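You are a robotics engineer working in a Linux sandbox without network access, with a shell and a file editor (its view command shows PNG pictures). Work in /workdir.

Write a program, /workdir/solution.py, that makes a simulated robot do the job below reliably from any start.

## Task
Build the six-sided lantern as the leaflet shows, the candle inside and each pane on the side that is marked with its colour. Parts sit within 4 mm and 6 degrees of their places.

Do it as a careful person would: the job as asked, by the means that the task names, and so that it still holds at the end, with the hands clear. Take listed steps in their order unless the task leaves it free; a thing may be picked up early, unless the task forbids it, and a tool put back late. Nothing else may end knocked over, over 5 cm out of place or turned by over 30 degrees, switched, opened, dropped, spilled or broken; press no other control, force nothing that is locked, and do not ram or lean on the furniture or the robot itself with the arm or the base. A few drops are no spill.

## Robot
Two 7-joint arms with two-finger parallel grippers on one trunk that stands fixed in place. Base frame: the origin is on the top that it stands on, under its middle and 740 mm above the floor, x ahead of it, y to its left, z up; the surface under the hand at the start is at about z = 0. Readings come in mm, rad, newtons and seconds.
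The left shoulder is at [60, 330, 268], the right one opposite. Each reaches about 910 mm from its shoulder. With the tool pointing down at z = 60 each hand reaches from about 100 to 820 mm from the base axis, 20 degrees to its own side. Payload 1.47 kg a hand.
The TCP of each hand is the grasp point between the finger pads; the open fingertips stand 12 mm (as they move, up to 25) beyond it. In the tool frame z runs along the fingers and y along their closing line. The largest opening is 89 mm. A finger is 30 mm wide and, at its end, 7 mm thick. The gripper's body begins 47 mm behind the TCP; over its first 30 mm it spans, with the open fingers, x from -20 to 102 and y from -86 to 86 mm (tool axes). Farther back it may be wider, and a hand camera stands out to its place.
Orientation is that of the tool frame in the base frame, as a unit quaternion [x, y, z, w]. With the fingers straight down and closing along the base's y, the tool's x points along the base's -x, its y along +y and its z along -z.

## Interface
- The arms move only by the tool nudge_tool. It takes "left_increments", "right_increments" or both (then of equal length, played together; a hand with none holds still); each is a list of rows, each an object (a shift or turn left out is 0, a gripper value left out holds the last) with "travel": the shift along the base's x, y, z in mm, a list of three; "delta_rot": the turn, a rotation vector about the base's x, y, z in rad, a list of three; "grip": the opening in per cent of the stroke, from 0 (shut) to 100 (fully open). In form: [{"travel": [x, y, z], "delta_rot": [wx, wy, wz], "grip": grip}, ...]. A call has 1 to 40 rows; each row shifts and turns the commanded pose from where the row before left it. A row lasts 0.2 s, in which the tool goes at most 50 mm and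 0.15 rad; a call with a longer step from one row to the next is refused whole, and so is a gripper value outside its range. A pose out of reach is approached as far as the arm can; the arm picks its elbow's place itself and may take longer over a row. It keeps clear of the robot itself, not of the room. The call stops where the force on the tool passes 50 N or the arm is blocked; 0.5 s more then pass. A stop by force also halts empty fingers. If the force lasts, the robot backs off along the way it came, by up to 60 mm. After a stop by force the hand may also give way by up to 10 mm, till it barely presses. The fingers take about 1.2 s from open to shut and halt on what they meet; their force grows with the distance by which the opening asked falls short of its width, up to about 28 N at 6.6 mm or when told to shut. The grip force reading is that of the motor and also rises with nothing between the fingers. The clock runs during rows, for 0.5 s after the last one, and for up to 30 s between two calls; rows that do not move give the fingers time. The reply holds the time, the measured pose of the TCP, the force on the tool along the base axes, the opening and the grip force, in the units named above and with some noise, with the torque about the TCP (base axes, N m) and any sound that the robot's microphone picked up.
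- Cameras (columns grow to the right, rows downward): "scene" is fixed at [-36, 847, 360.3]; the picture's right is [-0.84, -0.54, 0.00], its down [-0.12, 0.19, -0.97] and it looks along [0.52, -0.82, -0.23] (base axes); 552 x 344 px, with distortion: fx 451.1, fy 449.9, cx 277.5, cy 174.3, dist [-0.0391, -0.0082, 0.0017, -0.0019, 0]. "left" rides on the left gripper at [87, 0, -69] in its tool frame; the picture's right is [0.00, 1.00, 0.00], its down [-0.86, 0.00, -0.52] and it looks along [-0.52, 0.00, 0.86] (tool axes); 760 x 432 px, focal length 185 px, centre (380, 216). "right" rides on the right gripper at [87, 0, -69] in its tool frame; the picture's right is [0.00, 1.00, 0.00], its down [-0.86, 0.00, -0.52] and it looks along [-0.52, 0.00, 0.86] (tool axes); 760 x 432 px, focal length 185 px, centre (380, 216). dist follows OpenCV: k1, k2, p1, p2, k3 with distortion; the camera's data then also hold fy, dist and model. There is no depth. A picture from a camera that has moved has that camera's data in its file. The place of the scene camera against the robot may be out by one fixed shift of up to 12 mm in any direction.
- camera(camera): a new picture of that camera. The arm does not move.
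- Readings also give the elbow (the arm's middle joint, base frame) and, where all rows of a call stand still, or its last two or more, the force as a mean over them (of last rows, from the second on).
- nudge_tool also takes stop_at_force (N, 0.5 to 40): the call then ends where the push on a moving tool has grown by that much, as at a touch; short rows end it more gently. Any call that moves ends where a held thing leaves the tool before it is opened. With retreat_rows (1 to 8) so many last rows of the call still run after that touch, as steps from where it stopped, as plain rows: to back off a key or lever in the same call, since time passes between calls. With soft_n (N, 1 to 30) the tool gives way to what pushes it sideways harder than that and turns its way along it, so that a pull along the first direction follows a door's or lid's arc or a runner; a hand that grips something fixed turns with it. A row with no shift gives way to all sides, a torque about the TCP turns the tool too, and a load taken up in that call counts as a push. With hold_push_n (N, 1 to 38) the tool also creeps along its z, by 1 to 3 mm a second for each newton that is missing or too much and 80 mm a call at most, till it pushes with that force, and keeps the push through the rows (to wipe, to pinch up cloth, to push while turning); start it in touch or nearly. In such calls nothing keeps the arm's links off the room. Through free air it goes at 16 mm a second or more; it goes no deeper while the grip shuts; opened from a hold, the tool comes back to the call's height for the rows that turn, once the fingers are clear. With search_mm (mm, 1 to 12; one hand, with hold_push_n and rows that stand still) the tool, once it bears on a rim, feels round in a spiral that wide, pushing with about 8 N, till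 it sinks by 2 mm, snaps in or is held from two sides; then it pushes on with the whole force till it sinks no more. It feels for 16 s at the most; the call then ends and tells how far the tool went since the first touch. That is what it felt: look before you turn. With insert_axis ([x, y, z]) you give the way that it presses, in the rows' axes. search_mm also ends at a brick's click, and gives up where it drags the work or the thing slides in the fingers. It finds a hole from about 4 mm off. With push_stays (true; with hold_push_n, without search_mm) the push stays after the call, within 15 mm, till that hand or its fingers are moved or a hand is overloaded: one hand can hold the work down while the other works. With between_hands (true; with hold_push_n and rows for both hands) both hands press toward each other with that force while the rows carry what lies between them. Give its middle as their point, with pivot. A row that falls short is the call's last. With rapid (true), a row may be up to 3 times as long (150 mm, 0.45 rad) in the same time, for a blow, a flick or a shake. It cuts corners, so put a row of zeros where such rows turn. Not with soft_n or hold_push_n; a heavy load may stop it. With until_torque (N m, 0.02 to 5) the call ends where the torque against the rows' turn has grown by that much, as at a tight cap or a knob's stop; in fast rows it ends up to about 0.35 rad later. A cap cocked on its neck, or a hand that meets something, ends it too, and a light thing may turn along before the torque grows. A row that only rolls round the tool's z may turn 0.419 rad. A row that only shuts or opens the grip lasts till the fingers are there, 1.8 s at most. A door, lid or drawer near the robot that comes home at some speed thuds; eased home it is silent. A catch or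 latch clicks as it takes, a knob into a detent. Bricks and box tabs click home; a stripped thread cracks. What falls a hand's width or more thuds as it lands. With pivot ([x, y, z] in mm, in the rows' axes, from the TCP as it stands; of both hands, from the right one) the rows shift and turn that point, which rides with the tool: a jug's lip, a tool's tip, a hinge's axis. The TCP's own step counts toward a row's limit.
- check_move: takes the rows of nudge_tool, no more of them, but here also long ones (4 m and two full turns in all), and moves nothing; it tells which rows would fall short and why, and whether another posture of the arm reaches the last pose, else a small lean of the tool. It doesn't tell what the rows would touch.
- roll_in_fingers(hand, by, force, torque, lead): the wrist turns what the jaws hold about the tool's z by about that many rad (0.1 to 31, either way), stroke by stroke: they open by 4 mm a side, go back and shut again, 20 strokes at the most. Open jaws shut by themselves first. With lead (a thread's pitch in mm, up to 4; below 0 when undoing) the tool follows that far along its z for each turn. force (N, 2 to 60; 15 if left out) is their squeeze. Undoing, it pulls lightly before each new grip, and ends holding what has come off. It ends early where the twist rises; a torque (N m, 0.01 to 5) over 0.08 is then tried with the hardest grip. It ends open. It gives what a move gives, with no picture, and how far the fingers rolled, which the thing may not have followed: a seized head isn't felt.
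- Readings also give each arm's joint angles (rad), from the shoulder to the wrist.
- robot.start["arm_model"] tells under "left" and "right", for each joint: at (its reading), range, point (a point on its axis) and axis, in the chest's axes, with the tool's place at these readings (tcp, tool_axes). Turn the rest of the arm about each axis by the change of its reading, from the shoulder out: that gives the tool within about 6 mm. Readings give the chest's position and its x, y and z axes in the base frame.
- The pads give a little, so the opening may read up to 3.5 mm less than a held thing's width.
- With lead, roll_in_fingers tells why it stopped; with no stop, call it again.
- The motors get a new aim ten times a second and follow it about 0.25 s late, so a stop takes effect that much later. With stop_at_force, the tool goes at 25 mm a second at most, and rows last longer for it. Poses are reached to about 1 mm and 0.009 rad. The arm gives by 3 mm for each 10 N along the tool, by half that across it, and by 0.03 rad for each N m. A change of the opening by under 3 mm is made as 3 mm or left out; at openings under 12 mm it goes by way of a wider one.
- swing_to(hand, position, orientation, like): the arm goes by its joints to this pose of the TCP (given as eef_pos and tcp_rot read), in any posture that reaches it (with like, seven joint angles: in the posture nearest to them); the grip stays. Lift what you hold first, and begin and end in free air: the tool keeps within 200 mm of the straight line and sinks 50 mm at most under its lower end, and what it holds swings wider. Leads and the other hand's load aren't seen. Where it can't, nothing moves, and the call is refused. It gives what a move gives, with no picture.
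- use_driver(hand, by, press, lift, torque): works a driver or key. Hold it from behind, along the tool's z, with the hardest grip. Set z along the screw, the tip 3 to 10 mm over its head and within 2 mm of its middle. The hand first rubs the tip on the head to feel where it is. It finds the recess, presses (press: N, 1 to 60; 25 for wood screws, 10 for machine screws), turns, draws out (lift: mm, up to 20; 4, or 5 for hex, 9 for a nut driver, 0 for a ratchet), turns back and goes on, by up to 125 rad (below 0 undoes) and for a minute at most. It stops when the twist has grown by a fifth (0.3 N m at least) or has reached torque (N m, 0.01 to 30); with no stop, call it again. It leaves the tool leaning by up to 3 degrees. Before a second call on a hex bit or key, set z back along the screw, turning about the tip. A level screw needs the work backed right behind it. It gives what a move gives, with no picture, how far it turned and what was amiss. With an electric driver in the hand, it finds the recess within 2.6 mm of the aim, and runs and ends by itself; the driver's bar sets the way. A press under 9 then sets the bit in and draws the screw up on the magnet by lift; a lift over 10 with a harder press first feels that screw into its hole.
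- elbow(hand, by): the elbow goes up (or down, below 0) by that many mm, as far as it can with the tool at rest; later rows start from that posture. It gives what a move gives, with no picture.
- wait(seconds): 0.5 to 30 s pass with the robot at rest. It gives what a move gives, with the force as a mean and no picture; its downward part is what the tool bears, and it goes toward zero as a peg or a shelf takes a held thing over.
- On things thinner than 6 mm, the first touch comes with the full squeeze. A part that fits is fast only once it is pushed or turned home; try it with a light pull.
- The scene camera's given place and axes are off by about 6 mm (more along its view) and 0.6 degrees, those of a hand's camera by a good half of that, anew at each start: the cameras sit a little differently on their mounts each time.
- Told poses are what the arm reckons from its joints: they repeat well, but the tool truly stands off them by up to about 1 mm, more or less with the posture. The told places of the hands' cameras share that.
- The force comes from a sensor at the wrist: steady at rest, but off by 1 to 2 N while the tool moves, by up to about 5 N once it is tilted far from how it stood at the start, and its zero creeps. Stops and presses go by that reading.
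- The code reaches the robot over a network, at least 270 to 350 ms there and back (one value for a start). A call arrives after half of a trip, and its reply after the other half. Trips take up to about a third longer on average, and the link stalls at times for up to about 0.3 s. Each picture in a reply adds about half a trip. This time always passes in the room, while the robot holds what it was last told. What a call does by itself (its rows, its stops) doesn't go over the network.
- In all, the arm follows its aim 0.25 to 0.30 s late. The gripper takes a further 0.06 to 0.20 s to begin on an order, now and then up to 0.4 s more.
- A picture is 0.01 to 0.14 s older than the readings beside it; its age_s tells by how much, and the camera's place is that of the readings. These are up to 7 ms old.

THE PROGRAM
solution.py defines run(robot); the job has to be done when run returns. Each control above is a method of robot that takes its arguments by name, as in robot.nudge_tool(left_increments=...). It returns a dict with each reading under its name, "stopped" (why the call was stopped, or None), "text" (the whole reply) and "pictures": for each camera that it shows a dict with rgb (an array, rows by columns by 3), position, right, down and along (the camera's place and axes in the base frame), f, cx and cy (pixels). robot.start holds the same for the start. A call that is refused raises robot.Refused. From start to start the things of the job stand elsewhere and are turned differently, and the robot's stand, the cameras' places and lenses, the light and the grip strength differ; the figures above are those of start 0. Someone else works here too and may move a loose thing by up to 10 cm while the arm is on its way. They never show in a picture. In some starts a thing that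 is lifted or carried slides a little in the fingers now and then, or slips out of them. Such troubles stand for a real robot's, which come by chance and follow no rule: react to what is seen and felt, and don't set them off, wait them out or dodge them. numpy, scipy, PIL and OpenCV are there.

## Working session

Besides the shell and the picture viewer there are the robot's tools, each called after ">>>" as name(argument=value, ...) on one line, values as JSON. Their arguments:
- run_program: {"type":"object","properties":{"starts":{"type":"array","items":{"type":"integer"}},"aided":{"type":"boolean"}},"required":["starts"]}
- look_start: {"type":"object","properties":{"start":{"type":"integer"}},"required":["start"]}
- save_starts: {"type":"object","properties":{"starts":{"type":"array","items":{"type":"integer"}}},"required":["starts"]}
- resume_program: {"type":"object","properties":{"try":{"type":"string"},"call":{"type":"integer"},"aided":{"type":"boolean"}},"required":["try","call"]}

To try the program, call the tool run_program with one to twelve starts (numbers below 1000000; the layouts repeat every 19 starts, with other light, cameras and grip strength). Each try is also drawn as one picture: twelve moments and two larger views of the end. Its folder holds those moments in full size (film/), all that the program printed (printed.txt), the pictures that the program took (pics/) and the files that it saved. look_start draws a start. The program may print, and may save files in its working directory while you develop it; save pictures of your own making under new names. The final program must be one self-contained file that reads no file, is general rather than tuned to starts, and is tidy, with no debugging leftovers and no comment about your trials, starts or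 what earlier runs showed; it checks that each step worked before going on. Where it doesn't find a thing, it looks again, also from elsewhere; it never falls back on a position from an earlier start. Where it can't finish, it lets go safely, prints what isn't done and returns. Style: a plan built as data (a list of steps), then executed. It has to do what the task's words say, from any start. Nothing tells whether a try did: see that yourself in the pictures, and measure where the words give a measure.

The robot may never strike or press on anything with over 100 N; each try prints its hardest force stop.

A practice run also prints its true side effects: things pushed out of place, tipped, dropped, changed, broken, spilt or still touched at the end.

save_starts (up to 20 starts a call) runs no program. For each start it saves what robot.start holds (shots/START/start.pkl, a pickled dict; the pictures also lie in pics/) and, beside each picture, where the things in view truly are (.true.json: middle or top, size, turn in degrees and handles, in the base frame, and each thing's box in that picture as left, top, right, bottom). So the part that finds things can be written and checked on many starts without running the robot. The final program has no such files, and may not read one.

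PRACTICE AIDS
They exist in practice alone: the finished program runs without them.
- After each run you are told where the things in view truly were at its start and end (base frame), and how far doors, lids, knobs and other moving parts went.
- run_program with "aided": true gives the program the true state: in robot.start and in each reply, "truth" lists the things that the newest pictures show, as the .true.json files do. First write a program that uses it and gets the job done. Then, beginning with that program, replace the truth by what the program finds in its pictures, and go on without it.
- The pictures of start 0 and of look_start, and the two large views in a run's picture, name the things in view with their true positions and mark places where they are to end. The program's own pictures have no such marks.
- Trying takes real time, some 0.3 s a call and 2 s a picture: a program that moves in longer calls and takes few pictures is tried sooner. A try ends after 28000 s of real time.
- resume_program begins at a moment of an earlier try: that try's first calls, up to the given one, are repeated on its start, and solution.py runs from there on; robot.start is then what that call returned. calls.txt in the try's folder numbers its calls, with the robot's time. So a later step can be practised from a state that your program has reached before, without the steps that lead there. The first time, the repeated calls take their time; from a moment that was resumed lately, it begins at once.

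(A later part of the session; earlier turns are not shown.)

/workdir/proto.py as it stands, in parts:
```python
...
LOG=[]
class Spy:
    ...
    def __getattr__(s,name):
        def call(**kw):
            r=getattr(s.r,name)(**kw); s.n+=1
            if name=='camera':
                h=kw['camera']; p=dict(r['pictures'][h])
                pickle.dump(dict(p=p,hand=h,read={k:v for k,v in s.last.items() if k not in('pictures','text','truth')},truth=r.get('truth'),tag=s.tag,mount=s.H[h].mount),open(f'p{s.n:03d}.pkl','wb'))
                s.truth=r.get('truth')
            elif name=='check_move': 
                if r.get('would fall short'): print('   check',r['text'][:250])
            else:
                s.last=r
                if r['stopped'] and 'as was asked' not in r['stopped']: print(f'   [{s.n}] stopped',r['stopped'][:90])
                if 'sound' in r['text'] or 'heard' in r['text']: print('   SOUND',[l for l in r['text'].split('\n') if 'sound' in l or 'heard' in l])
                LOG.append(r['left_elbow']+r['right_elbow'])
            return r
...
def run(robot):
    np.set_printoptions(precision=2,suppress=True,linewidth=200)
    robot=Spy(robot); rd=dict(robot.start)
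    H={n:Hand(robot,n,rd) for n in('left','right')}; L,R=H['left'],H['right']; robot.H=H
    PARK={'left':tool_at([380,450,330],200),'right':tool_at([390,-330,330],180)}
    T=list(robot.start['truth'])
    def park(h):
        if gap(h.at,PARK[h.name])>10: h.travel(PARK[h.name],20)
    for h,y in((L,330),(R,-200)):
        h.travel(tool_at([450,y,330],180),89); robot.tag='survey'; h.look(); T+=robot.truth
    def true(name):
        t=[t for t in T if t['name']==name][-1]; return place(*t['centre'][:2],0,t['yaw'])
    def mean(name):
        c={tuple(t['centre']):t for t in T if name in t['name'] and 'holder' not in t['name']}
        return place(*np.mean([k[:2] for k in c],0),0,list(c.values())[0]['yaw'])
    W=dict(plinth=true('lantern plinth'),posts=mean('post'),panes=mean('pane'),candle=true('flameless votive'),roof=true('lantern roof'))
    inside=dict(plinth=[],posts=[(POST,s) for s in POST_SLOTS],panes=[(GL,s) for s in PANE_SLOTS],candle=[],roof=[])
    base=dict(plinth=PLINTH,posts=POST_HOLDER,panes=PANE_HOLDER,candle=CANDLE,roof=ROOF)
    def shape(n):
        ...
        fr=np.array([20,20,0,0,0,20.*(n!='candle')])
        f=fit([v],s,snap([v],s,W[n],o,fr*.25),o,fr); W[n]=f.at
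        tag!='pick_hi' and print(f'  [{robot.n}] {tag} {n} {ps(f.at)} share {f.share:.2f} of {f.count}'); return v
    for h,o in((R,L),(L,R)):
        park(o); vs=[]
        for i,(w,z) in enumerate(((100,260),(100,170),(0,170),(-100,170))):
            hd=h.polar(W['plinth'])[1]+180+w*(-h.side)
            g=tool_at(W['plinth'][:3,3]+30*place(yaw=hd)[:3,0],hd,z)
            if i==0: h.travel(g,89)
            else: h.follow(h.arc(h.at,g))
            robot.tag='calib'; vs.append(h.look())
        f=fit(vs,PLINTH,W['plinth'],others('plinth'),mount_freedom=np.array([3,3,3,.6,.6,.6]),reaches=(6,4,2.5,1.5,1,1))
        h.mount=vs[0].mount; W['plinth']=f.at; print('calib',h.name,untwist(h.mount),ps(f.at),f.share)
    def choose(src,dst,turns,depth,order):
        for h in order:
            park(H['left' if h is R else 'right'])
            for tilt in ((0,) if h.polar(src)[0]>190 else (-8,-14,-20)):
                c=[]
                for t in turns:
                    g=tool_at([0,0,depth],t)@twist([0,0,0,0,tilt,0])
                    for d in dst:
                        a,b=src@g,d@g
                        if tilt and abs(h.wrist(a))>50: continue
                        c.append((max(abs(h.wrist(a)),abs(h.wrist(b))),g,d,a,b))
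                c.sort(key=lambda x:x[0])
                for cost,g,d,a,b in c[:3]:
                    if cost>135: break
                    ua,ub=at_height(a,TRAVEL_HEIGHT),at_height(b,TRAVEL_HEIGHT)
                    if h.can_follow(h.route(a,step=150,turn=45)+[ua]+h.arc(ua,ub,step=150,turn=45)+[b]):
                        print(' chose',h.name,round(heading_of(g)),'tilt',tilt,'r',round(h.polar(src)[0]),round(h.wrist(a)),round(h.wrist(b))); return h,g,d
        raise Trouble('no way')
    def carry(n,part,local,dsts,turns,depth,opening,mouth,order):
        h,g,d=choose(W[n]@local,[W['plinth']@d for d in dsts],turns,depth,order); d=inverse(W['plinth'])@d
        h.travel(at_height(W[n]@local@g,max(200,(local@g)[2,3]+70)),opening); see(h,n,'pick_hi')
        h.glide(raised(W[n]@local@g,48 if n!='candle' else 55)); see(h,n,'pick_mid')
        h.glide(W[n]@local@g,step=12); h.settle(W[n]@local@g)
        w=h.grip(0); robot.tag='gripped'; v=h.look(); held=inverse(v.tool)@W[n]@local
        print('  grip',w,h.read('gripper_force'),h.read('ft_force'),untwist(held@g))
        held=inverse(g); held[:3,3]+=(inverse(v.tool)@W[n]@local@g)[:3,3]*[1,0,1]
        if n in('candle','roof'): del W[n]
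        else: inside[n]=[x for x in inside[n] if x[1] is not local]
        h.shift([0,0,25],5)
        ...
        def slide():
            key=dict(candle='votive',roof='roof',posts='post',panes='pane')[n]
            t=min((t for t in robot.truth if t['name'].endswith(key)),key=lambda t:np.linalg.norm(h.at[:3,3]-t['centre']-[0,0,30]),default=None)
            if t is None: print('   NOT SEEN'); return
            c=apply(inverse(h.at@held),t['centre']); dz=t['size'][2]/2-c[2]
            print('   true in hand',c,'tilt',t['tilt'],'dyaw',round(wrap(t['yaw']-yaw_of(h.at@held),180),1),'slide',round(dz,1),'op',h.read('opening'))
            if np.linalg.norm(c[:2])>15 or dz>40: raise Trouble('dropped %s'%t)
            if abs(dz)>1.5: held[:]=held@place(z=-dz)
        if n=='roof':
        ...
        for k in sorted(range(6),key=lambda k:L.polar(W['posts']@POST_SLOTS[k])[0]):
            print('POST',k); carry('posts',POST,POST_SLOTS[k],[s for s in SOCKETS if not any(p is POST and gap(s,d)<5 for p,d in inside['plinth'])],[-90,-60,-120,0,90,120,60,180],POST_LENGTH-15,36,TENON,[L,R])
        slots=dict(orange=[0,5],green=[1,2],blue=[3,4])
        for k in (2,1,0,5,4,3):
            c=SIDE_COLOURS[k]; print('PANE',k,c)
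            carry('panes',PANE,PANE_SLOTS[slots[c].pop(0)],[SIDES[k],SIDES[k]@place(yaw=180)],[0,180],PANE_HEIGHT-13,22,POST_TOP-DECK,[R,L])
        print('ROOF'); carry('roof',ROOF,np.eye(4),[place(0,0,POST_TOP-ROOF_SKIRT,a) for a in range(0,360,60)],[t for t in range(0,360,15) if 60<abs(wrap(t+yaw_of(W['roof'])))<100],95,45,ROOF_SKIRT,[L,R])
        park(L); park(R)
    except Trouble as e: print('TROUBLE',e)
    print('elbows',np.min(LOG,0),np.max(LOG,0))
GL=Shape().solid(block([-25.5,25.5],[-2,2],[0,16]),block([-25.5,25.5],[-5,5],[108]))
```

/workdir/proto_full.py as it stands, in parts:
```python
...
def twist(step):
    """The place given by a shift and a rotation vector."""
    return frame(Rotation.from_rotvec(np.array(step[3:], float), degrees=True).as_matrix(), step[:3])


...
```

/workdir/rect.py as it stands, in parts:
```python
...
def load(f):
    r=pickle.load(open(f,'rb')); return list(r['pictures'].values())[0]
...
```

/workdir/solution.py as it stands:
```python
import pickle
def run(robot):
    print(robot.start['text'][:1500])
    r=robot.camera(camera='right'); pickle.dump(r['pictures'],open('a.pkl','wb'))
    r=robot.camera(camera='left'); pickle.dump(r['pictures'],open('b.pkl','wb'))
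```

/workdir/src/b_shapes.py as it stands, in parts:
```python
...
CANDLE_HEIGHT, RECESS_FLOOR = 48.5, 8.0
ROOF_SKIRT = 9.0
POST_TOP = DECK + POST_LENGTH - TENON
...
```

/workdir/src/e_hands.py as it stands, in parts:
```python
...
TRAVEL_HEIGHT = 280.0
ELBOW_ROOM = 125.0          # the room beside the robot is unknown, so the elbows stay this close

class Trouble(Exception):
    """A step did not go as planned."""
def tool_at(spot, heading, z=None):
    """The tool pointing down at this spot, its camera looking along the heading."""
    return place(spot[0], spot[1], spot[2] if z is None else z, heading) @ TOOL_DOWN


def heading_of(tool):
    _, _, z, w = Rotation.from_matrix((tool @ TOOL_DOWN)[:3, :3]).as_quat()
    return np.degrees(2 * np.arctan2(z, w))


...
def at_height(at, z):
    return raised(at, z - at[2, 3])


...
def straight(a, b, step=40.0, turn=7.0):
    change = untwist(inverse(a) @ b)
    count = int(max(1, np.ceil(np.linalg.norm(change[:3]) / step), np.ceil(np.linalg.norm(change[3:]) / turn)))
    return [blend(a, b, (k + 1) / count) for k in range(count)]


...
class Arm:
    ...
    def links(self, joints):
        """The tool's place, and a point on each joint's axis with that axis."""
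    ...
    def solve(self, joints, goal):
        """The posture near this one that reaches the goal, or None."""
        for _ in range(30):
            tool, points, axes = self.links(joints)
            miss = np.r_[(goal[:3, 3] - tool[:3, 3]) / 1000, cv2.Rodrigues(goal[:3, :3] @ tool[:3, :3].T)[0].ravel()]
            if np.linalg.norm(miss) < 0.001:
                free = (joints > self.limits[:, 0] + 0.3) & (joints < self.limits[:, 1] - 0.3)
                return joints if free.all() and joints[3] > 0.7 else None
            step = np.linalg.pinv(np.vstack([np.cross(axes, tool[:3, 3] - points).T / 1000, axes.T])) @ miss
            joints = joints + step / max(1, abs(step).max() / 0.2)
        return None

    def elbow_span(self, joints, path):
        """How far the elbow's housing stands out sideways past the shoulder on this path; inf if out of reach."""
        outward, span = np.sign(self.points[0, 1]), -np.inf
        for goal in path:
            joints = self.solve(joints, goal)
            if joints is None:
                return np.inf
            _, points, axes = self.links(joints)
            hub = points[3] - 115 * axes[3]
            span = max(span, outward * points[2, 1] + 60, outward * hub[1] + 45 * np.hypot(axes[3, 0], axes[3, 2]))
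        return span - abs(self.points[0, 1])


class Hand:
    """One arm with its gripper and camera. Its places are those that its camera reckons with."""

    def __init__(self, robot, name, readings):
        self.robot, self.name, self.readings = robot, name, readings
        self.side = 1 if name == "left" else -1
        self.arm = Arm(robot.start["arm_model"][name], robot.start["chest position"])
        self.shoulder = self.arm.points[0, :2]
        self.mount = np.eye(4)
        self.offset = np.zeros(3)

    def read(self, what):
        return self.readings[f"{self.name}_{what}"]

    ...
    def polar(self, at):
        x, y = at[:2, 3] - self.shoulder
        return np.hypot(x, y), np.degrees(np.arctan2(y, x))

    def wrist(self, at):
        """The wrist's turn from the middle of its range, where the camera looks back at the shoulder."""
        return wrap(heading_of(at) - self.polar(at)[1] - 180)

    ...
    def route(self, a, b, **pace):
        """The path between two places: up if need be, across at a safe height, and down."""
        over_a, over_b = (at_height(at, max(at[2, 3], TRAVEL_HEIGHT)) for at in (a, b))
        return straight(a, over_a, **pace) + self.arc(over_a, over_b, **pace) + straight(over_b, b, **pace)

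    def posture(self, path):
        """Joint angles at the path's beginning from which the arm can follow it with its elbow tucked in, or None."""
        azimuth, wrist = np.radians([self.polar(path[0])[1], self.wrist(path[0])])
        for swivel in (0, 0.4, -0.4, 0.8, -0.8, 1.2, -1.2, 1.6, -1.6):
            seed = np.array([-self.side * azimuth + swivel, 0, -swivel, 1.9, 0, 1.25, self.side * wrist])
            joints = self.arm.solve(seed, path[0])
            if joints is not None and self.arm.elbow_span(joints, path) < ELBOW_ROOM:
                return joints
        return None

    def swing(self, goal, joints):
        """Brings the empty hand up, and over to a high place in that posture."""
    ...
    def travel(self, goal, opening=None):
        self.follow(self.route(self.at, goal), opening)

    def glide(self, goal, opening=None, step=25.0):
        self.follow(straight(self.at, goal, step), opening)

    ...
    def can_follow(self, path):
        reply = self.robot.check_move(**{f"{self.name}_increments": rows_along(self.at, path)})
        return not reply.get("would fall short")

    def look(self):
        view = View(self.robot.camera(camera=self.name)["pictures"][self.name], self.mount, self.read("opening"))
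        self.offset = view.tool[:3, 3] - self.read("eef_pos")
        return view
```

View /workdir/v.png

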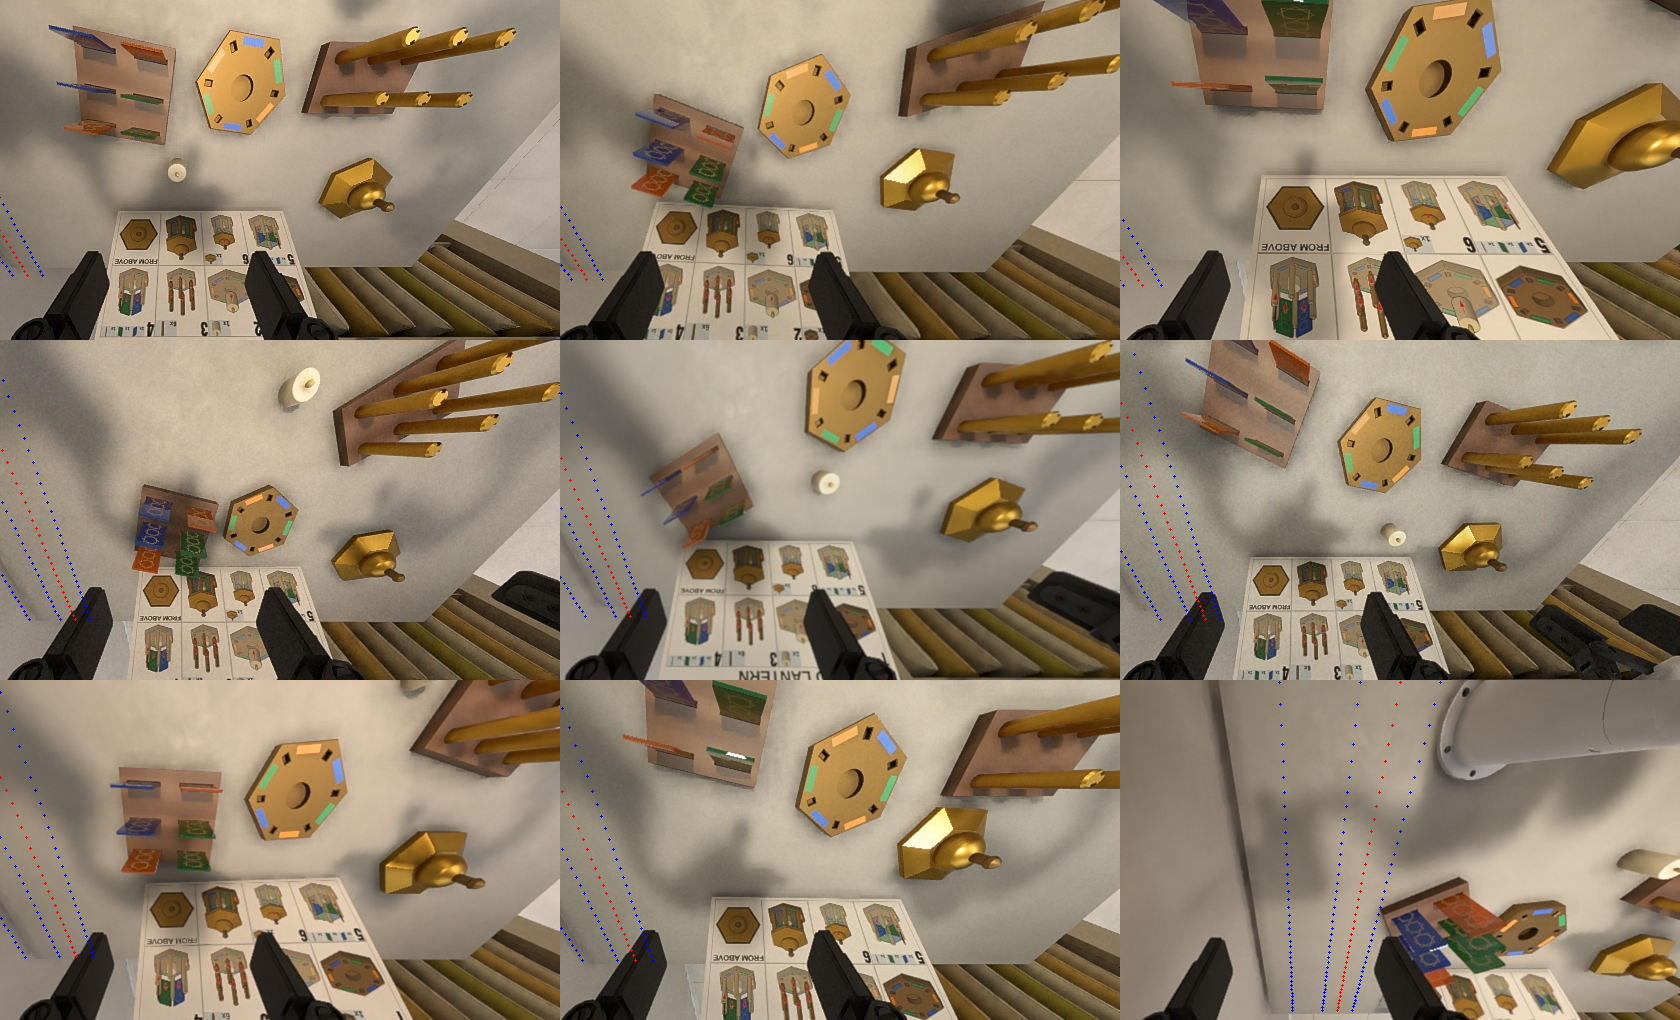

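```bash
cd /workdir && python - <<'E'
s=open('src/e_hands.py').read()
s=s.replace("self.arm.elbow_span(joints, path) < ELBOW_ROOM","self.arm.elbow_span(joints, path) < self.elbow_room")
s=s.replace("""        self.offset = np.zeros(3)

""","""        self.offset = np.zeros(3)
        self.elbow_room = max(ELBOW_ROOM, self.arm.sticks_out(np.array(self.read("joint angles"))))

""")
a=s.index("    def elbow_span("); b=s.index("class Hand:")
s=s[:a]+'''    def sticks_out(self, joints):
        """How far the elbow's housing stands out sideways past the shoulder."""
        _, points, axes = self.links(joints)
        outward, hub = np.sign(points[0, 1]), points[3] - 115 * axes[3]
        rim = outward * hub[1] + 45 * np.hypot(axes[3, 0], axes[3, 2])
        return max(rim, outward * points[2, 1] + 60) - abs(points[0, 1])

    def follows(self, joints, path, room):
        """Whether the arm gets along the path from this posture with that much room for its elbow."""
        for goal in path:
            joints = self.solve(joints, goal)
            if joints is None or self.sticks_out(joints) > room:
                return False
        return True


'''+s[b:]
s=s.replace("self.arm.elbow_span(joints, path) < self.elbow_room","self.arm.follows(joints, path, self.elbow_room)")
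s=s.replace("ELBOW_ROOM = 125.0          # the room beside the robot is unknown, so the elbows stay this close","ELBOW_ROOM = 130.0          # what stands beside the robot is unknown, so the elbows stay this close or as they began")
open('src/e_hands.py','w').write(s)
p=open('proto.py').read()
p=p.replace("PARK={'left':tool_at([380,450,330],200),'right':tool_at([390,-330,330],180)}","PARK={'left':tool_at([420,450,330],200),'right':tool_at([460,-260,330],190)}")
p=p.replace("if gap(h.at,PARK[h.name])>10: h.travel(PARK[h.name],20)","if gap(h.at,PARK[h.name])>10: h.swing(PARK[h.name],h.posture([PARK[h.name]]))")
p=p.replace("h.travel(tool_at([450,y,330],180),89);","g=tool_at([450,y,330],180); q=h.posture([g]); h.swing(g,q); print(q,h.read('joint angles'),rd['time_s']);")
p=p.replace("if i==0: h.travel(g,89)","if i==0: h.swing(at_height(g,280),h.posture([at_height(g,280)]))")
a=p.index("                    ua,ub="); b=p.index("        raise Trouble('no way')")
p=p[:a]+'''                    ua=at_height(a,TRAVEL_HEIGHT); path=[ua,a]+h.route(a,b,step=100,turn=25)
                    q=h.posture(path)
                    if q is None: print('   no posture',round(cost)); continue
                    try: h.swing(ua,q)
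                    except Trouble as e: print('   ',e); continue
                    if h.can_follow(path):
                        print(' chose',h.name,round(heading_of(g)),'tilt',tilt,'r',round(h.polar(src)[0]),round(h.wrist(a)),round(h.wrist(b)),'dq',abs(q-h.read('joint angles')).max().round(2)); return h,g,d
'''+p[b:]
p=p.replace("h.travel(at_height(W[n]@local@g,max(200,(local@g)[2,3]+70)),opening)","h.glide(at_height(W[n]@local@g,max(200,(local@g)[2,3]+70)),opening)")
p=p.replace("                LOG.append(","                if 'leant' in r['text']: print('   LEANT',s.n)\n                LOG.append(")
open('proto.py','w').write(p)
E
cat src/[a-y]_*.py proto.py > solution.py; python -c "import solution"
```

```text
(no output)
```

>>> run_program(starts=[8], aided=true)

```text
start 8: the program ran to its end; ended at 61 s after 29 calls; force stops 0; side effects: none; picture: runs/010_start8/film.png
truly, at the start (base frame, mm): lantern plinth middle [350.0, 128.0, 11.0], turned 157.0 degrees; lantern post middle [218.0, 467.0, 70.0], turned -105.0 degrees; lantern post middle [204.0, 414.0, 70.0], turned -105.0 degrees; lantern post middle [190.0, 361.0, 70.0], turned -105.0 degrees; lantern post middle [276.0, 452.0, 70.0], turned -105.0 degrees; lantern post middle [262.0, 399.0, 70.0], turned -105.0 degrees; lantern post middle [248.0, 345.0, 70.0], turned -105.0 degrees; orange pane middle [255.0, -46.0, 62.0], turned -92.0 degrees; green pane middle [310.0, -48.0, 62.0], turned -92.0 degrees; blue pane middle [252.0, -130.0, 62.0], turned -92.0 degrees; orange pane middle [362.0, -134.0, 62.0], turned -92.0 degrees; green pane middle [361.0, -49.0, 62.0], turned -92.0 degrees; blue pane middle [307.0, -132.0, 62.0], turned -92.0 degrees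; flameless votive middle [178.0, 163.0, 34.0], turned -93.0 degrees; lantern roof middle [428.0, 441.0, 51.0], turned -54.0 degrees; leaflet middle [579.0, 100.0, 133.0], turned -90.0 degrees
truly, at the end (base frame, mm): lantern plinth middle [350.0, 128.0, 11.0], turned 157.0 degrees; lantern post middle [218.0, 467.0, 70.0], turned -105.0 degrees; lantern post middle [204.0, 414.0, 70.0], turned -105.0 degrees; lantern post middle [190.0, 361.0, 70.0], turned -105.0 degrees; lantern post middle [276.0, 452.0, 70.0], turned -105.0 degrees; lantern post middle [262.0, 399.0, 70.0], turned -105.0 degrees; lantern post middle [248.0, 345.0, 70.0], turned -105.0 degrees; orange pane middle [255.0, -46.0, 62.0], turned -92.0 degrees; green pane middle [310.0, -48.0, 62.0], turned -92.0 degrees; blue pane middle [252.0, -130.0, 62.0], turned -92.0 degrees; orange pane middle [362.0, -134.0, 62.0], turned -92.0 degrees; green pane middle [361.0, -49.0, 62.0], turned -92.0 degrees; blue pane middle [307.0, -132.0, 62.0], turned -92.0 degrees; flameless votive middle [178.0, 163.0, 34.0], turned -93.0 degrees; lantern roof middle [428.0, 441.0, 51.0], turned -54.0 degrees; post holder middle [233.0, 406.0, 11.0], turned -105.0 degrees
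[ 0.   -0.3   0.    2.06 -0.    1.39  0.  ] [-0.003, -0.297, 0.003, 2.049, -0.002, 1.393, -0.002] 3.1
[ 0.32 -0.23  0.    1.99  0.    1.38  0.32] [0.25, -0.229, 0.061, 1.986, 0.017, 1.386, 0.305] 9.7
calib right [-0.99  1.72  4.06  0.09 -0.23 -0.13] 351.31 129.66 0.00 yaw 156.49 0.9421296296296297
calib left [ 0.64  0.44 -3.55  0.05  0.31  0.1 ] 350.89 127.92 0.00 yaw 156.16 0.9108796296296297
CANDLE
   no posture 8
   no posture 11
   no posture 22
 chose right -15 tilt 0 r 507 -5 -6 dq 0.06
TROUBLE the right arm did not get there (out of reach)
elbows [ -38.   297.   548.    39.  -334.1  530.1] [  28.1  362.9  563.9  144.1 -198.1  565.1]
```

```bash
cd /workdir && cat runs/010_start8/calls.txt | tail -8; cat > solution.py <<'E'
import numpy as np
def run(robot):
    print(robot.start['text'][:1500])
    for i in range(2):
        r=robot.wait(seconds=0.5); print(r['right_eef_pos'],r['right_tcp_rot'],r['right_joint angles'])
    r=robot.nudge_tool(right_increments=[{}]); print(r['right_eef_pos'],r['right_tcp_rot'],r['right_joint angles'])
    r=robot.nudge_tool(right_increments=[{'travel':[0,0,-40]}]*2+[{'travel':[0,0,0]}]*2); print(r['text'])
    r=robot.wait(seconds=0.5); print(r['right_eef_pos'],r['right_tcp_rot'],r['right_joint angles'])
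E
```

```text
22 46.0 s camera
23 50.4 s nudge_tool
24 50.8 s camera
25 53.1 s nudge_tool
26 56.1 s swing_to
27 58.7 s swing_to
28 59.2 s check_move
29 60.9 s nudge_tool
```

>>> resume_program(try="runs/010_start8", call=27)

```text
start 8: the program ran to its end; ended at 65 s after 5 calls; force stops 0; side effects: none; picture: runs/011_start8/film.png
truly, at the start (base frame, mm): lantern plinth middle [350.0, 128.0, 11.0], turned 157.0 degrees; lantern post middle [218.0, 467.0, 70.0], turned -105.0 degrees; lantern post middle [204.0, 414.0, 70.0], turned -105.0 degrees; lantern post middle [190.0, 361.0, 70.0], turned -105.0 degrees; lantern post middle [276.0, 452.0, 70.0], turned -105.0 degrees; lantern post middle [262.0, 399.0, 70.0], turned -105.0 degrees; lantern post middle [248.0, 345.0, 70.0], turned -105.0 degrees; orange pane middle [255.0, -46.0, 62.0], turned -92.0 degrees; green pane middle [310.0, -48.0, 62.0], turned -92.0 degrees; blue pane middle [252.0, -130.0, 62.0], turned -92.0 degrees; orange pane middle [362.0, -134.0, 62.0], turned -92.0 degrees; green pane middle [361.0, -49.0, 62.0], turned -92.0 degrees; blue pane middle [307.0, -132.0, 62.0], turned -92.0 degrees; flameless votive middle [178.0, 163.0, 34.0], turned -93.0 degrees; lantern roof middle [428.0, 441.0, 51.0], turned -54.0 degrees; leaflet middle [579.0, 100.0, 133.0], turned -90.0 degrees
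truly, at the end (base frame, mm): lantern plinth middle [350.0, 128.0, 11.0], turned 157.0 degrees; lantern post middle [218.0, 467.0, 70.0], turned -105.0 degrees; lantern post middle [204.0, 414.0, 70.0], turned -105.0 degrees; lantern post middle [190.0, 361.0, 70.0], turned -105.0 degrees; lantern post middle [276.0, 452.0, 70.0], turned -105.0 degrees; lantern post middle [262.0, 399.0, 70.0], turned -105.0 degrees; lantern post middle [248.0, 345.0, 70.0], turned -105.0 degrees; orange pane middle [255.0, -46.0, 62.0], turned -92.0 degrees; green pane middle [310.0, -48.0, 62.0], turned -92.0 degrees; blue pane middle [252.0, -130.0, 62.0], turned -92.0 degrees; orange pane middle [362.0, -134.0, 62.0], turned -92.0 degrees; green pane middle [361.0, -49.0, 62.0], turned -92.0 degrees; blue pane middle [307.0, -132.0, 62.0], turned -92.0 degrees; flameless votive middle [178.0, 163.0, 34.0], turned -93.0 degrees; lantern roof middle [428.0, 441.0, 51.0], turned -54.0 degrees; post holder middle [233.0, 406.0, 11.0], turned -105.0 degrees
time_s: 58.7
left_eef_pos: [419.9, 450.4, 330.0]
left_tcp_rot: [0.984, 0.176, 0.001, 0.001]
left_ft_force: [0.0, 0.0, 0.1]
left_moment: [0.0, -0.01, 0.01]
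left_opening: 88.8
left_gripper_force: 0.2
left_joint angles: [-0.297, -0.339, -0.024, 2.089, -0.005, 1.389, 0.035]
left_elbow: [13.9, 317.0, 561.9]
right_eef_pos: [177.5, 163.1, 279.8]
right_tcp_rot: [0.81, 0.586, 0.001, -0.001]
right_ft_force: [0.4, -0.4, 0.1]
right_moment: [0.06, 0.06, 0.0]
right_opening: 88.8
right_gripper_force: 0.0
right_joint angles: [1.281, 0.094, 0.058, 1.78, -0.007, 1.264, 0.087]
right_elbow: [80.1, -253.0, 555.1]
chest position: [0.1, 0.0, 267.8]
chest axes: [[1.0, 0.0, 0.0], [0.0, 1.0, 0.0], [0.0, 0.0, 1.0]]
[177.8, 162.9, 279.8] [0.811, 0.586, 0.002, -0.002] [1.281, 0.093, 0.058, 1.782, -0.005, 1.262, 0.087]
[177.8, 162.9, 279.8] [0.811, 0.586, 0.002, -0.002] [1.281, 0.093, 0.058, 1.782, -0.005, 1.262, 0.087]
[177.8, 162.9, 279.8] [0.811, 0.586, 0.002, -0.002] [1.281, 0.093, 0.058, 1.782, -0.005, 1.262, 0.087]
time_s: 63.9
left_eef_pos: [420.0, 450.3, 330.0]
left_tcp_rot: [0.984, 0.176, 0.001, 0.001]
left_ft_force: [-0.1, 0.0, 0.2]
left_moment: [0.0, -0.01, 0.02]
left_opening: 88.8
left_gripper_force: 0.0
left_joint angles: [-0.297, -0.337, -0.023, 2.089, -0.005, 1.389, 0.037]
left_elbow: [13.9, 317.0, 561.9]
right_eef_pos: [178.2, 162.7, 264.8]
right_tcp_rot: [0.808, 0.589, -0.001, 0.001]
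right_ft_force: [0.1, -0.3, 0.0]
right_moment: [0.04, 0.01, 0.0]
right_opening: 88.8
right_gripper_force: 0.0
right_joint angles: [1.278, 0.105, 0.061, 1.81, -0.005, 1.229, 0.079]
right_elbow: [81.0, -249.9, 554.1]
right hand out of reach, approached as far as the arm can: row 1 (row 1: the arm would meet the other arm; short by 25.0 mm and 0.0 rad)
right joints allow a turn about the tool's z of: [0.0, -0.698]
chest position: [0.1, 0.0, 267.8]
chest axes: [[1.0, 0.0, 0.0], [0.0, 1.0, 0.0], [0.0, 0.0, 1.0]]
[177.9, 163.0, 265.0] [0.808, 0.589, 0.0, 0.0] [1.278, 0.105, 0.061, 1.808, -0.007, 1.229, 0.08]
```

```bash
cd /workdir && python - <<'E'
p=open('proto.py').read()
p=p.replace("robot.H=H","robot.H=H; L.elbow_room=400")
p=p.replace("path=[ua,a]+h.route(a,b,step=100,turn=25)","path=[ua]+straight(ua,a,40)+[ua]+h.route(ua,b,step=60,turn=20)")
p=p.replace("q=h.posture([g]); h.swing(g,q); print(q,h.read('joint angles'),rd['time_s']);","h.swing(g,h.posture([g]));")
open('proto.py','w').write(p)
E
cat src/[a-y]_*.py proto.py > solution.py; python -c "import solution"
```

```text
(no output)
```

>>> run_program(starts=[8], aided=true)

```text
start 8: the program ran to its end; ended at 60 s after 29 calls; force stops 0; side effects: none; picture: runs/012_start8/film.png
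truly, at the start (base frame, mm): lantern plinth middle [350.0, 128.0, 11.0], turned 157.0 degrees; lantern post middle [218.0, 467.0, 70.0], turned -105.0 degrees; lantern post middle [204.0, 414.0, 70.0], turned -105.0 degrees; lantern post middle [190.0, 361.0, 70.0], turned -105.0 degrees; lantern post middle [276.0, 452.0, 70.0], turned -105.0 degrees; lantern post middle [262.0, 399.0, 70.0], turned -105.0 degrees; lantern post middle [248.0, 345.0, 70.0], turned -105.0 degrees; orange pane middle [255.0, -46.0, 62.0], turned -92.0 degrees; green pane middle [310.0, -48.0, 62.0], turned -92.0 degrees; blue pane middle [252.0, -130.0, 62.0], turned -92.0 degrees; orange pane middle [362.0, -134.0, 62.0], turned -92.0 degrees; green pane middle [361.0, -49.0, 62.0], turned -92.0 degrees; blue pane middle [307.0, -132.0, 62.0], turned -92.0 degrees; flameless votive middle [178.0, 163.0, 34.0], turned -93.0 degrees; lantern roof middle [428.0, 441.0, 51.0], turned -54.0 degrees; leaflet middle [579.0, 100.0, 133.0], turned -90.0 degrees
truly, at the end (base frame, mm): lantern plinth middle [350.0, 128.0, 11.0], turned 157.0 degrees; lantern post middle [204.0, 414.0, 70.0], turned -105.0 degrees; lantern post middle [190.0, 361.0, 70.0], turned -105.0 degrees; lantern post middle [276.0, 452.0, 70.0], turned -105.0 degrees; lantern post middle [262.0, 399.0, 70.0], turned -105.0 degrees; lantern post middle [248.0, 345.0, 70.0], turned -105.0 degrees; orange pane middle [255.0, -46.0, 62.0], turned -92.0 degrees; green pane middle [310.0, -48.0, 62.0], turned -92.0 degrees; blue pane middle [252.0, -130.0, 62.0], turned -92.0 degrees; orange pane middle [362.0, -134.0, 62.0], turned -92.0 degrees; green pane middle [361.0, -49.0, 62.0], turned -92.0 degrees; blue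 pane middle [307.0, -132.0, 62.0], turned -92.0 degrees; flameless votive middle [178.0, 163.0, 34.0], turned -93.0 degrees; lantern roof middle [428.0, 441.0, 51.0], turned -54.0 degrees; post holder middle [233.0, 406.0, 11.0], turned -105.0 degrees; pane holder middle [306.0, -90.0, 12.0], turned -92.0 degrees
calib right [-1.    1.63  3.95  0.06 -0.28 -0.01] 351.35 129.60 0.00 yaw 156.37 0.9363425925925926
calib left [ 0.55  0.02 -3.63 -0.03  0.33  0.15] 350.99 128.01 0.00 yaw 156.16 0.9131944444444444
CANDLE
   no posture 8
   no posture 11
   no posture 22
 chose right -15 tilt 0 r 507 -5 -6 dq 0.07
TROUBLE the right arm did not get there (out of reach)
elbows [ -40.1  294.   547.1   39.9 -334.1  530. ] [  27.8  359.9  564.1  144.8 -198.9  565.3]
```

```bash
cd /workdir && cat > t4.py <<'E'
exec(open('dev.py').read())
st=pickle.load(open(f'shots/8/start.pkl','rb'))
class Rb: start=st
h=Hand(Rb,'left',dict(st))
for r in (300,250,204,170,134):
  for z in (280,117,42):
   for tilt in (0,-14):
    g=tool_at([60+r,330,z],180)@twist([0,0,0,0,tilt,0])
    lim=h.arm.limits.copy(); h.arm.limits=lim*3-[0.5,0]
    q=h.arm.solve(np.array([0,0,0,1.9,0,1.25,0]),g); h.arm.limits=lim
    print(r,z,tilt,q,end=' | ')
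   print()
E
python t4.py
```

```text
300 280 0 [-0.   -0.62  0.    2.44  0.    1.32  0.  ] | 300 280 -14 [ 0.   -0.4   0.    2.25 -0.    1.53  0.  ] | 
300 117 0 [-0.   -0.41  0.    2.79  0.    0.77  0.  ] | 300 117 -14 [-0.   -0.21  0.    2.57 -0.    1.02  0.  ] | 
300 42 0 [-0.   -0.15  0.    2.85 -0.    0.44  0.  ] | 300 42 -14 [-0.   -0.    0.    2.64 -0.    0.75  0.  ] | 
250 280 0 [-0.   -0.81  0.    2.55  0.    1.4   0.  ] | 250 280 -14 [-0.   -0.58  0.    2.38  0.    1.58  0.  ] | 
250 117 0 [-0.   -0.64  0.    2.94  0.    0.84  0.  ] | 250 117 -14 [-0.   -0.39  0.    2.74  0.    1.04  0.  ] | 
250 42 0 [-0.   -0.34  0.    3.02  0.    0.46  0.  ] | 250 42 -14 [-0.   -0.16  0.    2.81 -0.    0.73  0.  ] | 
204 280 0 [-0.   -1.    0.    2.63  0.    1.51  0.  ] | 204 280 -14 [-0.   -0.75  0.    2.49  0.    1.65  0.  ] | 
204 117 0 [ 0.   -0.92  0.    3.07  0.    0.99  0.  ] | 204 117 -14 [-0.   -0.59  0.    2.88  0.    1.1   0.  ] | 
204 42 0 [ 0.   -0.58  0.    3.18  0.    0.55  0.  ] | 204 42 -14 [-0.   -0.32  0.    2.96  0.    0.75  0.  ] | 
170 280 0 [-0.   -1.15  0.    2.68  0.    1.61  0.  ] | 170 280 -14 [-0.   -0.88  0.    2.55  0.    1.72  0.  ] | 
170 117 0 [ 0.   -1.18  0.    3.16  0.    1.17  0.  ] | 170 117 -14 [-0.   -0.77  0.    2.97  0.    1.18  0.  ] | 
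170 42 0 [ 0.   -0.86  0.    3.29  0.    0.71  0.  ] | 170 42 -14 [ 0.   -0.48  0.    3.07  0.    0.79  0.  ] | 
134 280 0 [-0.   -1.3   0.    2.71  0.    1.73  0.  ] | 134 280 -14 [-0.   -1.03  0.    2.61  0.    1.8   0.  ] | 
134 117 0 [ 0.   -1.54  0.    3.24  0.    1.45  0.  ] | 134 117 -14 [ 0.   -1.    0.    3.07  0.    1.32  0.  ] | 
134 42 0 [ 0.   -1.51  0.    3.45  0.    1.21  0.  ] | 134 42 -14 [ 0.   -0.7   0.    3.19  0.    0.89  0.  ] | 
```

```bash
cd /workdir && sed -i 's/self.limits\[:, 0\] + 0.3/self.limits[:, 0] + 0.05/; s/self.limits\[:, 1\] - 0.3/self.limits[:, 1] - 0.05/' src/e_hands.py && sed -i 's/for tilt in ((0,) if h.polar(src)\[0\]>190 else (-8,-14,-20))/for tilt in ((0,) if h.polar(src)[0]>225 else (-10,-20) if h.polar(src)[0]>170 else (-20,))/' proto.py && cat src/[a-y]_*.py proto.py > solution.py; python -c "import solution"
```

```text
(no output)
```

>>> run_program(starts=[8], aided=true)

```text
start 8: the program ran to its end; ended at 726 s after 407 calls; force stops 0; side effects: none; picture: runs/013_start8/film.png
truly, at the start (base frame, mm): lantern plinth middle [350.0, 128.0, 11.0], turned 157.0 degrees; lantern post middle [218.0, 467.0, 70.0], turned -105.0 degrees; lantern post middle [204.0, 414.0, 70.0], turned -105.0 degrees; lantern post middle [190.0, 361.0, 70.0], turned -105.0 degrees; lantern post middle [276.0, 452.0, 70.0], turned -105.0 degrees; lantern post middle [262.0, 399.0, 70.0], turned -105.0 degrees; lantern post middle [248.0, 345.0, 70.0], turned -105.0 degrees; orange pane middle [255.0, -46.0, 62.0], turned -92.0 degrees; green pane middle [310.0, -48.0, 62.0], turned -92.0 degrees; blue pane middle [252.0, -130.0, 62.0], turned -92.0 degrees; orange pane middle [362.0, -134.0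, 62.0], turned -92.0 degrees; green pane middle [361.0, -49.0, 62.0], turned -92.0 degrees; blue pane middle [307.0, -132.0, 62.0], turned -92.0 degrees; flameless votive middle [178.0, 163.0, 34.0], turned -93.0 degrees; lantern roof middle [428.0, 441.0, 51.0], turned -54.0 degrees; leaflet middle [579.0, 100.0, 133.0], turned -90.0 degrees
truly, at the end (base frame, mm): lantern plinth middle [350.0, 128.0, 11.0], turned 157.0 degrees; lantern post middle [343.0, 188.0, 70.0], turned 97.0 degrees; lantern post middle [295.0, 152.0, 70.0], turned 157.0 degrees; lantern post middle [302.0, 92.0, 70.0], turned -143.0 degrees; lantern post middle [399.0, 164.0, 70.0], turned 37.0 degrees; lantern post middle [405.0, 104.0, 70.0], turned -24.0 degrees; lantern post middle [357.0, 69.0, 70.0], turned -84.0 degrees; orange pane middle [299.0, 123.0, 76.0], turned -83.0 degrees; green pane middle [330.0, 81.0, 76.0], turned 157.0 degrees; blue pane middle [381.0, 86.0, 76.0], turned -144.0 degrees; orange pane middle [402.0, 133.0, 76.0], turned -84.0 degrees; lantern roof middle [351.0, 127.0, 173.0], turned 157.0 degrees; post holder middle [233.0, 406.0, 11.0], turned -105.0 degrees; pane holder middle [306.0, -90.0, 12.0], turned -92.0 degrees
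ilt 0 dyaw 0.4 slide -0.2 op 4.0
  [314] place_mid plinth 351.43 129.31 0.00 yaw 156.29 share 0.88 of 530
   true in hand [ 1.68  0.71 54.25] tilt 0 dyaw -0.3 slide -0.2 op 4.0
  aim miss [ -0.02   0.54 112.55  -0.14   0.07  -0.18]  short 0.15 F [0.8, -0.3, 0.2] [0.0, 0.06, 0.0] miss [-0.54  0.6   0.15 -0.14  0.07 -0.18]
  [325] after plinth 351.24 129.21 0.00 yaw 156.27 share 0.89 of 503
PANE 4 green
 chose right 0 tilt 0 r 414 45 -82 dq 0.01
  [332] pick_mid panes 306.65 -88.07 0.00 yaw -92.26 share 0.99 of 180
  grip 4.0 25.4 [0.7, -0.1, -0.6] [ 0.06 -0.29 -0.3   0.09  0.    0.05]
  [338] place_hi plinth 351.13 129.56 0.00 yaw 156.38 share 0.87 of 535
   true in hand [ 0.7   2.16 54.57] tilt 0 dyaw 0.4 slide -0.6 op 4.0
  [340] place_mid plinth 351.16 129.65 0.00 yaw 156.38 share 0.91 of 518
   true in hand [ 0.1   1.54 53.72] tilt 0 dyaw -0.1 slide 0.3 op 4.0
  aim miss [  0.42  -0.04 112.77   0.14   0.09  -0.28]  short -0.33 F [0.9, -0.5, -0.2] [0.05, 0.1, 0.01] miss [ 0.08  0.85 -0.33  0.14  0.09 -0.17]
  [348] after plinth 350.84 129.52 0.00 yaw 156.23 share 0.91 of 489
PANE 3 orange
 chose right 0 tilt 0 r 359 54 43 dq 0.0
  [355] pick_mid panes 306.68 -87.38 0.00 yaw -92.13 share 0.99 of 200
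  grip 4.0 25.7 [1.7, -0.2, -0.9] [-0.61  0.2   0.3  -0.03 -0.06  0.24]
  [366] place_hi plinth 350.73 129.53 0.00 yaw 156.37 share 0.87 of 485
   true in hand [ 2.01 -0.49 54.07] tilt 0 dyaw -0.0 slide -0.1 op 4.0
  [368] place_mid plinth 351.01 129.60 0.00 yaw 156.35 share 0.89 of 463
   true in hand [ 1.94 -0.86 54.63] tilt 0 dyaw -0.5 slide -0.6 op 4.0
  aim miss [  0.41  -0.02 112.79  -0.02   0.32  -0.28]  short -0.01 F [1.0, -0.1, -0.3] [0.08, 0.16, 0.0] miss [-0.44 -0.88 -0.01 -0.09  0.24 -0.35]
  [379] after plinth 350.83 129.74 0.00 yaw 156.29 share 0.87 of 415
ROOF
 chose left -45 tilt 0 r 384 64 -34 dq 0.01
  [387] pick_mid roof 428.37 440.40 0.00 yaw -54.61 share 0.99 of 143
  grip 20.4 27.4 [0.5, 0.2, -0.5] [ 0.06 -0.25  0.08  0.05  0.25  0.08]
  [393] aside plinth 352.17 127.06 0.00 yaw 155.89 share 0.75 of 272
   true in hand [ 0.81  0.83 50.99] tilt 0 dyaw 0.7 slide 0.0 op 20.4
   true in hand [ 0.46  0.51 51.44] tilt 1 dyaw 0.3 slide -0.4 op 20.4
  aim miss [ 0.38  0.2  12.36  0.35 -0.1   0.3 ]  short -0.74 F [0.4, 0.4, -1.9] [-0.06, 0.08, 0.02] miss [ 0.28  0.02 -0.74  0.35 -0.1   0.3 ]
  [406] after plinth 351.82 127.07 0.00 yaw 156.31 share 0.90 of 220
elbows [-139.  215.  485. -128. -339.  481.] [ 120.   473.   566.1  240.1 -168.9  565.9]
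```

```bash
cd /workdir && grep -E "chose|short|PANE|POST|stopped|SOUND|LEANT|grip|no posture" runs/013_start8/printed.txt | cut -c1-190
```

```text
 chose left 210 tilt -10 r 204 -8 -4 dq 0.03
  grip 37.6 28.4 [-0.1, 0.6, 0.0] [-0.55  0.55 -0.01 -0.24  0.26 -0.37]
  aim miss [ 3.34 -0.69 17.28 -0.   -0.27 -0.23]  short -0.0 F [-0.2, 0.4, 0.3] [-0.03, -0.02, 0.01] miss [-0.28 -0.54  0.04 -0.   -0.27 -0.23]
POST 3
 chose left -60 tilt -20 r 133 2 21 dq 0.01
  grip 17.6 27.6 [0.7, 0.0, -0.1] [ 0.47  0.41 -0.   -0.16 -0.2   0.12]
  aim miss [ 5.84 -0.02 15.61 -0.1   0.03  0.18]  short 0.17 F [0.1, 0.5, 0.2] [-0.09, 0.0, 0.02] miss [-0.27 -0.18  0.28 -0.1   0.03  0.18]
POST 4
 chose left 0 tilt -20 r 168 45 13 dq 0.0
  grip 18.0 28.0 [0.8, -0.5, 0.4] [ 0.51 -0.25  0.38 -0.06  0.23  0.25]
  aim miss [ 5.8  -0.19 16.39 -0.09 -0.08  0.25]  short -0.02 F [-0.2, 0.9, 0.4] [-0.09, 0.02, 0.02] miss [-0.49 -0.62  0.16 -0.09 -0.08  0.25]
POST 0
 chose left -90 tilt -10 r 189 -20 48 dq 0.01
  grip 18.0 28.2 [0.0, -0.1, 0.0] [-0.35 -0.14 -0.37 -0.07  0.24  0.13]
  aim miss [ 3.13  0.19 16.65 -0.08 -0.12 -0.07]  short 0.04 F [0.0, 0.3, 0.3] [-0.01, 0.06, 0.0] miss [-0.11 -0.37  0.06 -0.08 -0.12 -0.07]
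POST 5
 chose left 0 tilt -10 r 211 34 -57 dq 0.01
  grip 18.0 27.9 [0.4, -0.2, 0.4] [-0.26  0.17 -0.22  0.01  0.05 -0.28]
  aim miss [ 2.89  0.24 16.59  0.04 -0.01  0.11]  short 0.44 F [-0.1, 0.7, 0.0] [-0.09, 0.02, 0.0] miss [-0.11 -0.08  0.47  0.04 -0.01  0.11]
POST 1
 chose left -90 tilt -10 r 213 -34 99 dq 0.02
  grip 18.0 27.7 [0.0, 0.2, 0.2] [ 0.01 -0.1   0.41 -0.17  0.09 -0.02]
  aim miss [ 2.65 -0.07 16.68  0.13  0.09 -0.1 ]  short 0.38 F [0.3, 0.1, 0.3] [0.02, 0.11, 0.01] miss [ 0.13 -0.41  0.37  0.13  0.09 -0.1 ]
POST 2
 chose left 60 tilt 0 r 249 106 -58 dq 0.02
  grip 17.6 28.0 [0.4, 0.2, 0.2] [-0.36 -0.12 -0.19 -0.2   0.01 -0.03]
  aim miss [ 0.14 -0.12 17.26 -0.09  0.24  0.18]  short 0.56 F [-0.1, 0.3, 0.3] [-0.04, 0.02, 0.01] miss [-0.06  0.14  0.56 -0.01  0.16  0.18]
PANE 2 blue
 chose right 0 tilt 0 r 277 42 -16 dq 0.01
  grip 4.0 25.1 [0.3, -0.1, -0.7] [ 0.14  0.17  0.19 -0.05 -0.07 -0.01]
  aim miss [ -0.14   0.26 113.25   0.11   0.04  -0.28]  short -0.25 F [0.4, -0.3, -0.3] [-0.02, -0.05, 0.01] miss [-0.77  1.06 -0.25  0.25 -0.04 -0.28]
PANE 1 green
 chose right 0 tilt 0 r 378 39 -80 dq 0.01
  grip 4.0 25.6 [0.4, -0.2, -1.1] [0.19 0.37 0.18 0.19 0.32 0.09]
  aim miss [  0.27   0.26 112.58  -0.14  -0.09  -0.16]  short -0.22 F [0.5, -0.3, -0.2] [-0.01, 0.08, 0.01] miss [ 0.42  0.44 -0.22 -0.14 -0.09 -0.16]
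PANE 0 orange
 chose right 0 tilt 0 r 345 32 34 dq 0.04
  grip 4.0 25.2 [0.4, 0.2, -0.8] [-0.63 -0.13 -0.57 -0.15  0.15  0.34]
  aim miss [ -0.04   0.36 113.4    0.     0.     0.13]  short -0.1 F [0.6, 0.1, -0.1] [-0.02, 0.04, 0.01] miss [-0.18 -0.25 -0.09 -0.01  0.16  0.13]
PANE 5 blue
 chose right 0 tilt 0 r 316 49 -26 dq 0.02
  grip 4.0 25.2 [1.4, -0.5, -0.7] [-0.4  -0.02 -0.25  0.08  0.23 -0.46]
  aim miss [ -0.02   0.54 112.55  -0.14   0.07  -0.18]  short 0.15 F [0.8, -0.3, 0.2] [0.0, 0.06, 0.0] miss [-0.54  0.6   0.15 -0.14  0.07 -0.18]
PANE 4 green
 chose right 0 tilt 0 r 414 45 -82 dq 0.01
  grip 4.0 25.4 [0.7, -0.1, -0.6] [ 0.06 -0.29 -0.3   0.09  0.    0.05]
  aim miss [  0.42  -0.04 112.77   0.14   0.09  -0.28]  short -0.33 F [0.9, -0.5, -0.2] [0.05, 0.1, 0.01] miss [ 0.08  0.85 -0.33  0.14  0.09 -0.17]
PANE 3 orange
 chose right 0 tilt 0 r 359 54 43 dq 0.0
  grip 4.0 25.7 [1.7, -0.2, -0.9] [-0.61  0.2   0.3  -0.03 -0.06  0.24]
  aim miss [  0.41  -0.02 112.79  -0.02   0.32  -0.28]  short -0.01 F [1.0, -0.1, -0.3] [0.08, 0.16, 0.0] miss [-0.44 -0.88 -0.01 -0.09  0.24 -0.35]
 chose left -45 tilt 0 r 384 64 -34 dq 0.01
  grip 20.4 27.4 [0.5, 0.2, -0.5] [ 0.06 -0.25  0.08  0.05  0.25  0.08]
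  aim miss [ 0.38  0.2  12.36  0.35 -0.1   0.3 ]  short -0.74 F [0.4, 0.4, -1.9] [-0.06, 0.08, 0.02] miss [ 0.28  0.02 -0.74  0.35 -0.1   0.3 ]
```

View /workdir/runs/013_start8/film.png

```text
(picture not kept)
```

```bash
cd /workdir && python - <<'E'
p=open('proto.py').read()
p=p.replace("LOG=[]\n","""LOG=[]
import builtins
def print(*a,**k):
    with open('log.txt','a') as f: builtins.print(*a,**k,file=f)
    s=' '.join(map(str,a))
    if any(w in s for w in('TROUBLE','MOVED','SOUND','LEANT','SLID','stopped','elbows')): builtins.print(s[:260])
""")
p=p.replace("""    for h,y in((L,330),(R,-200)):
        g=tool_at([450,y,330],180); h.swing(g,h.posture([g])); robot.tag='survey'; h.look(); T+=robot.truth
""","""    for h,g in((R,PARK['right']),(L,tool_at([450,180,330],180)),(L,PARK['left']),(R,tool_at([450,-50,330],180))):
        h.swing(g,h.posture([g])); robot.tag='survey'; h.look(); T+=robot.truth
""")
p=p.replace("if abs(dz)>1.5: held","if abs(dz)>2 or t['tilt']>2 or np.linalg.norm(c[:2])>3.5: print('SLID',robot.n,n,c,t['tilt'],round(dz,1))\n            if abs(dz)>1.5: held")
p=p.replace("""    except Trouble as e: print('TROUBLE',e)
""","""    except Trouble as e:
        print('TROUBLE',robot.n,robot.tag,e); print(robot.last['text']); robot.wait(seconds=2); robot.tag='trouble'
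        for h in (L,R): h.look(); print(robot.truth)
""")
p=p.replace("else (-10,-20) if h.polar(src)[0]>170 else (-20,))","else (-10,-20) if h.polar(src)[0]>170 else (-20,-30))")
p=p.replace("ROOF_SKIRT),[L","ROOF_SKIRT),[L")
open('proto.py','w').write(p)
E
sed -i 's/^ROOF_SKIRT = 9.0/ROOF_SKIRT = 10.0/' src/b_shapes.py; cat src/[a-y]_*.py proto.py > solution.py; python -c "import solution"
```

```text
(no output)
```

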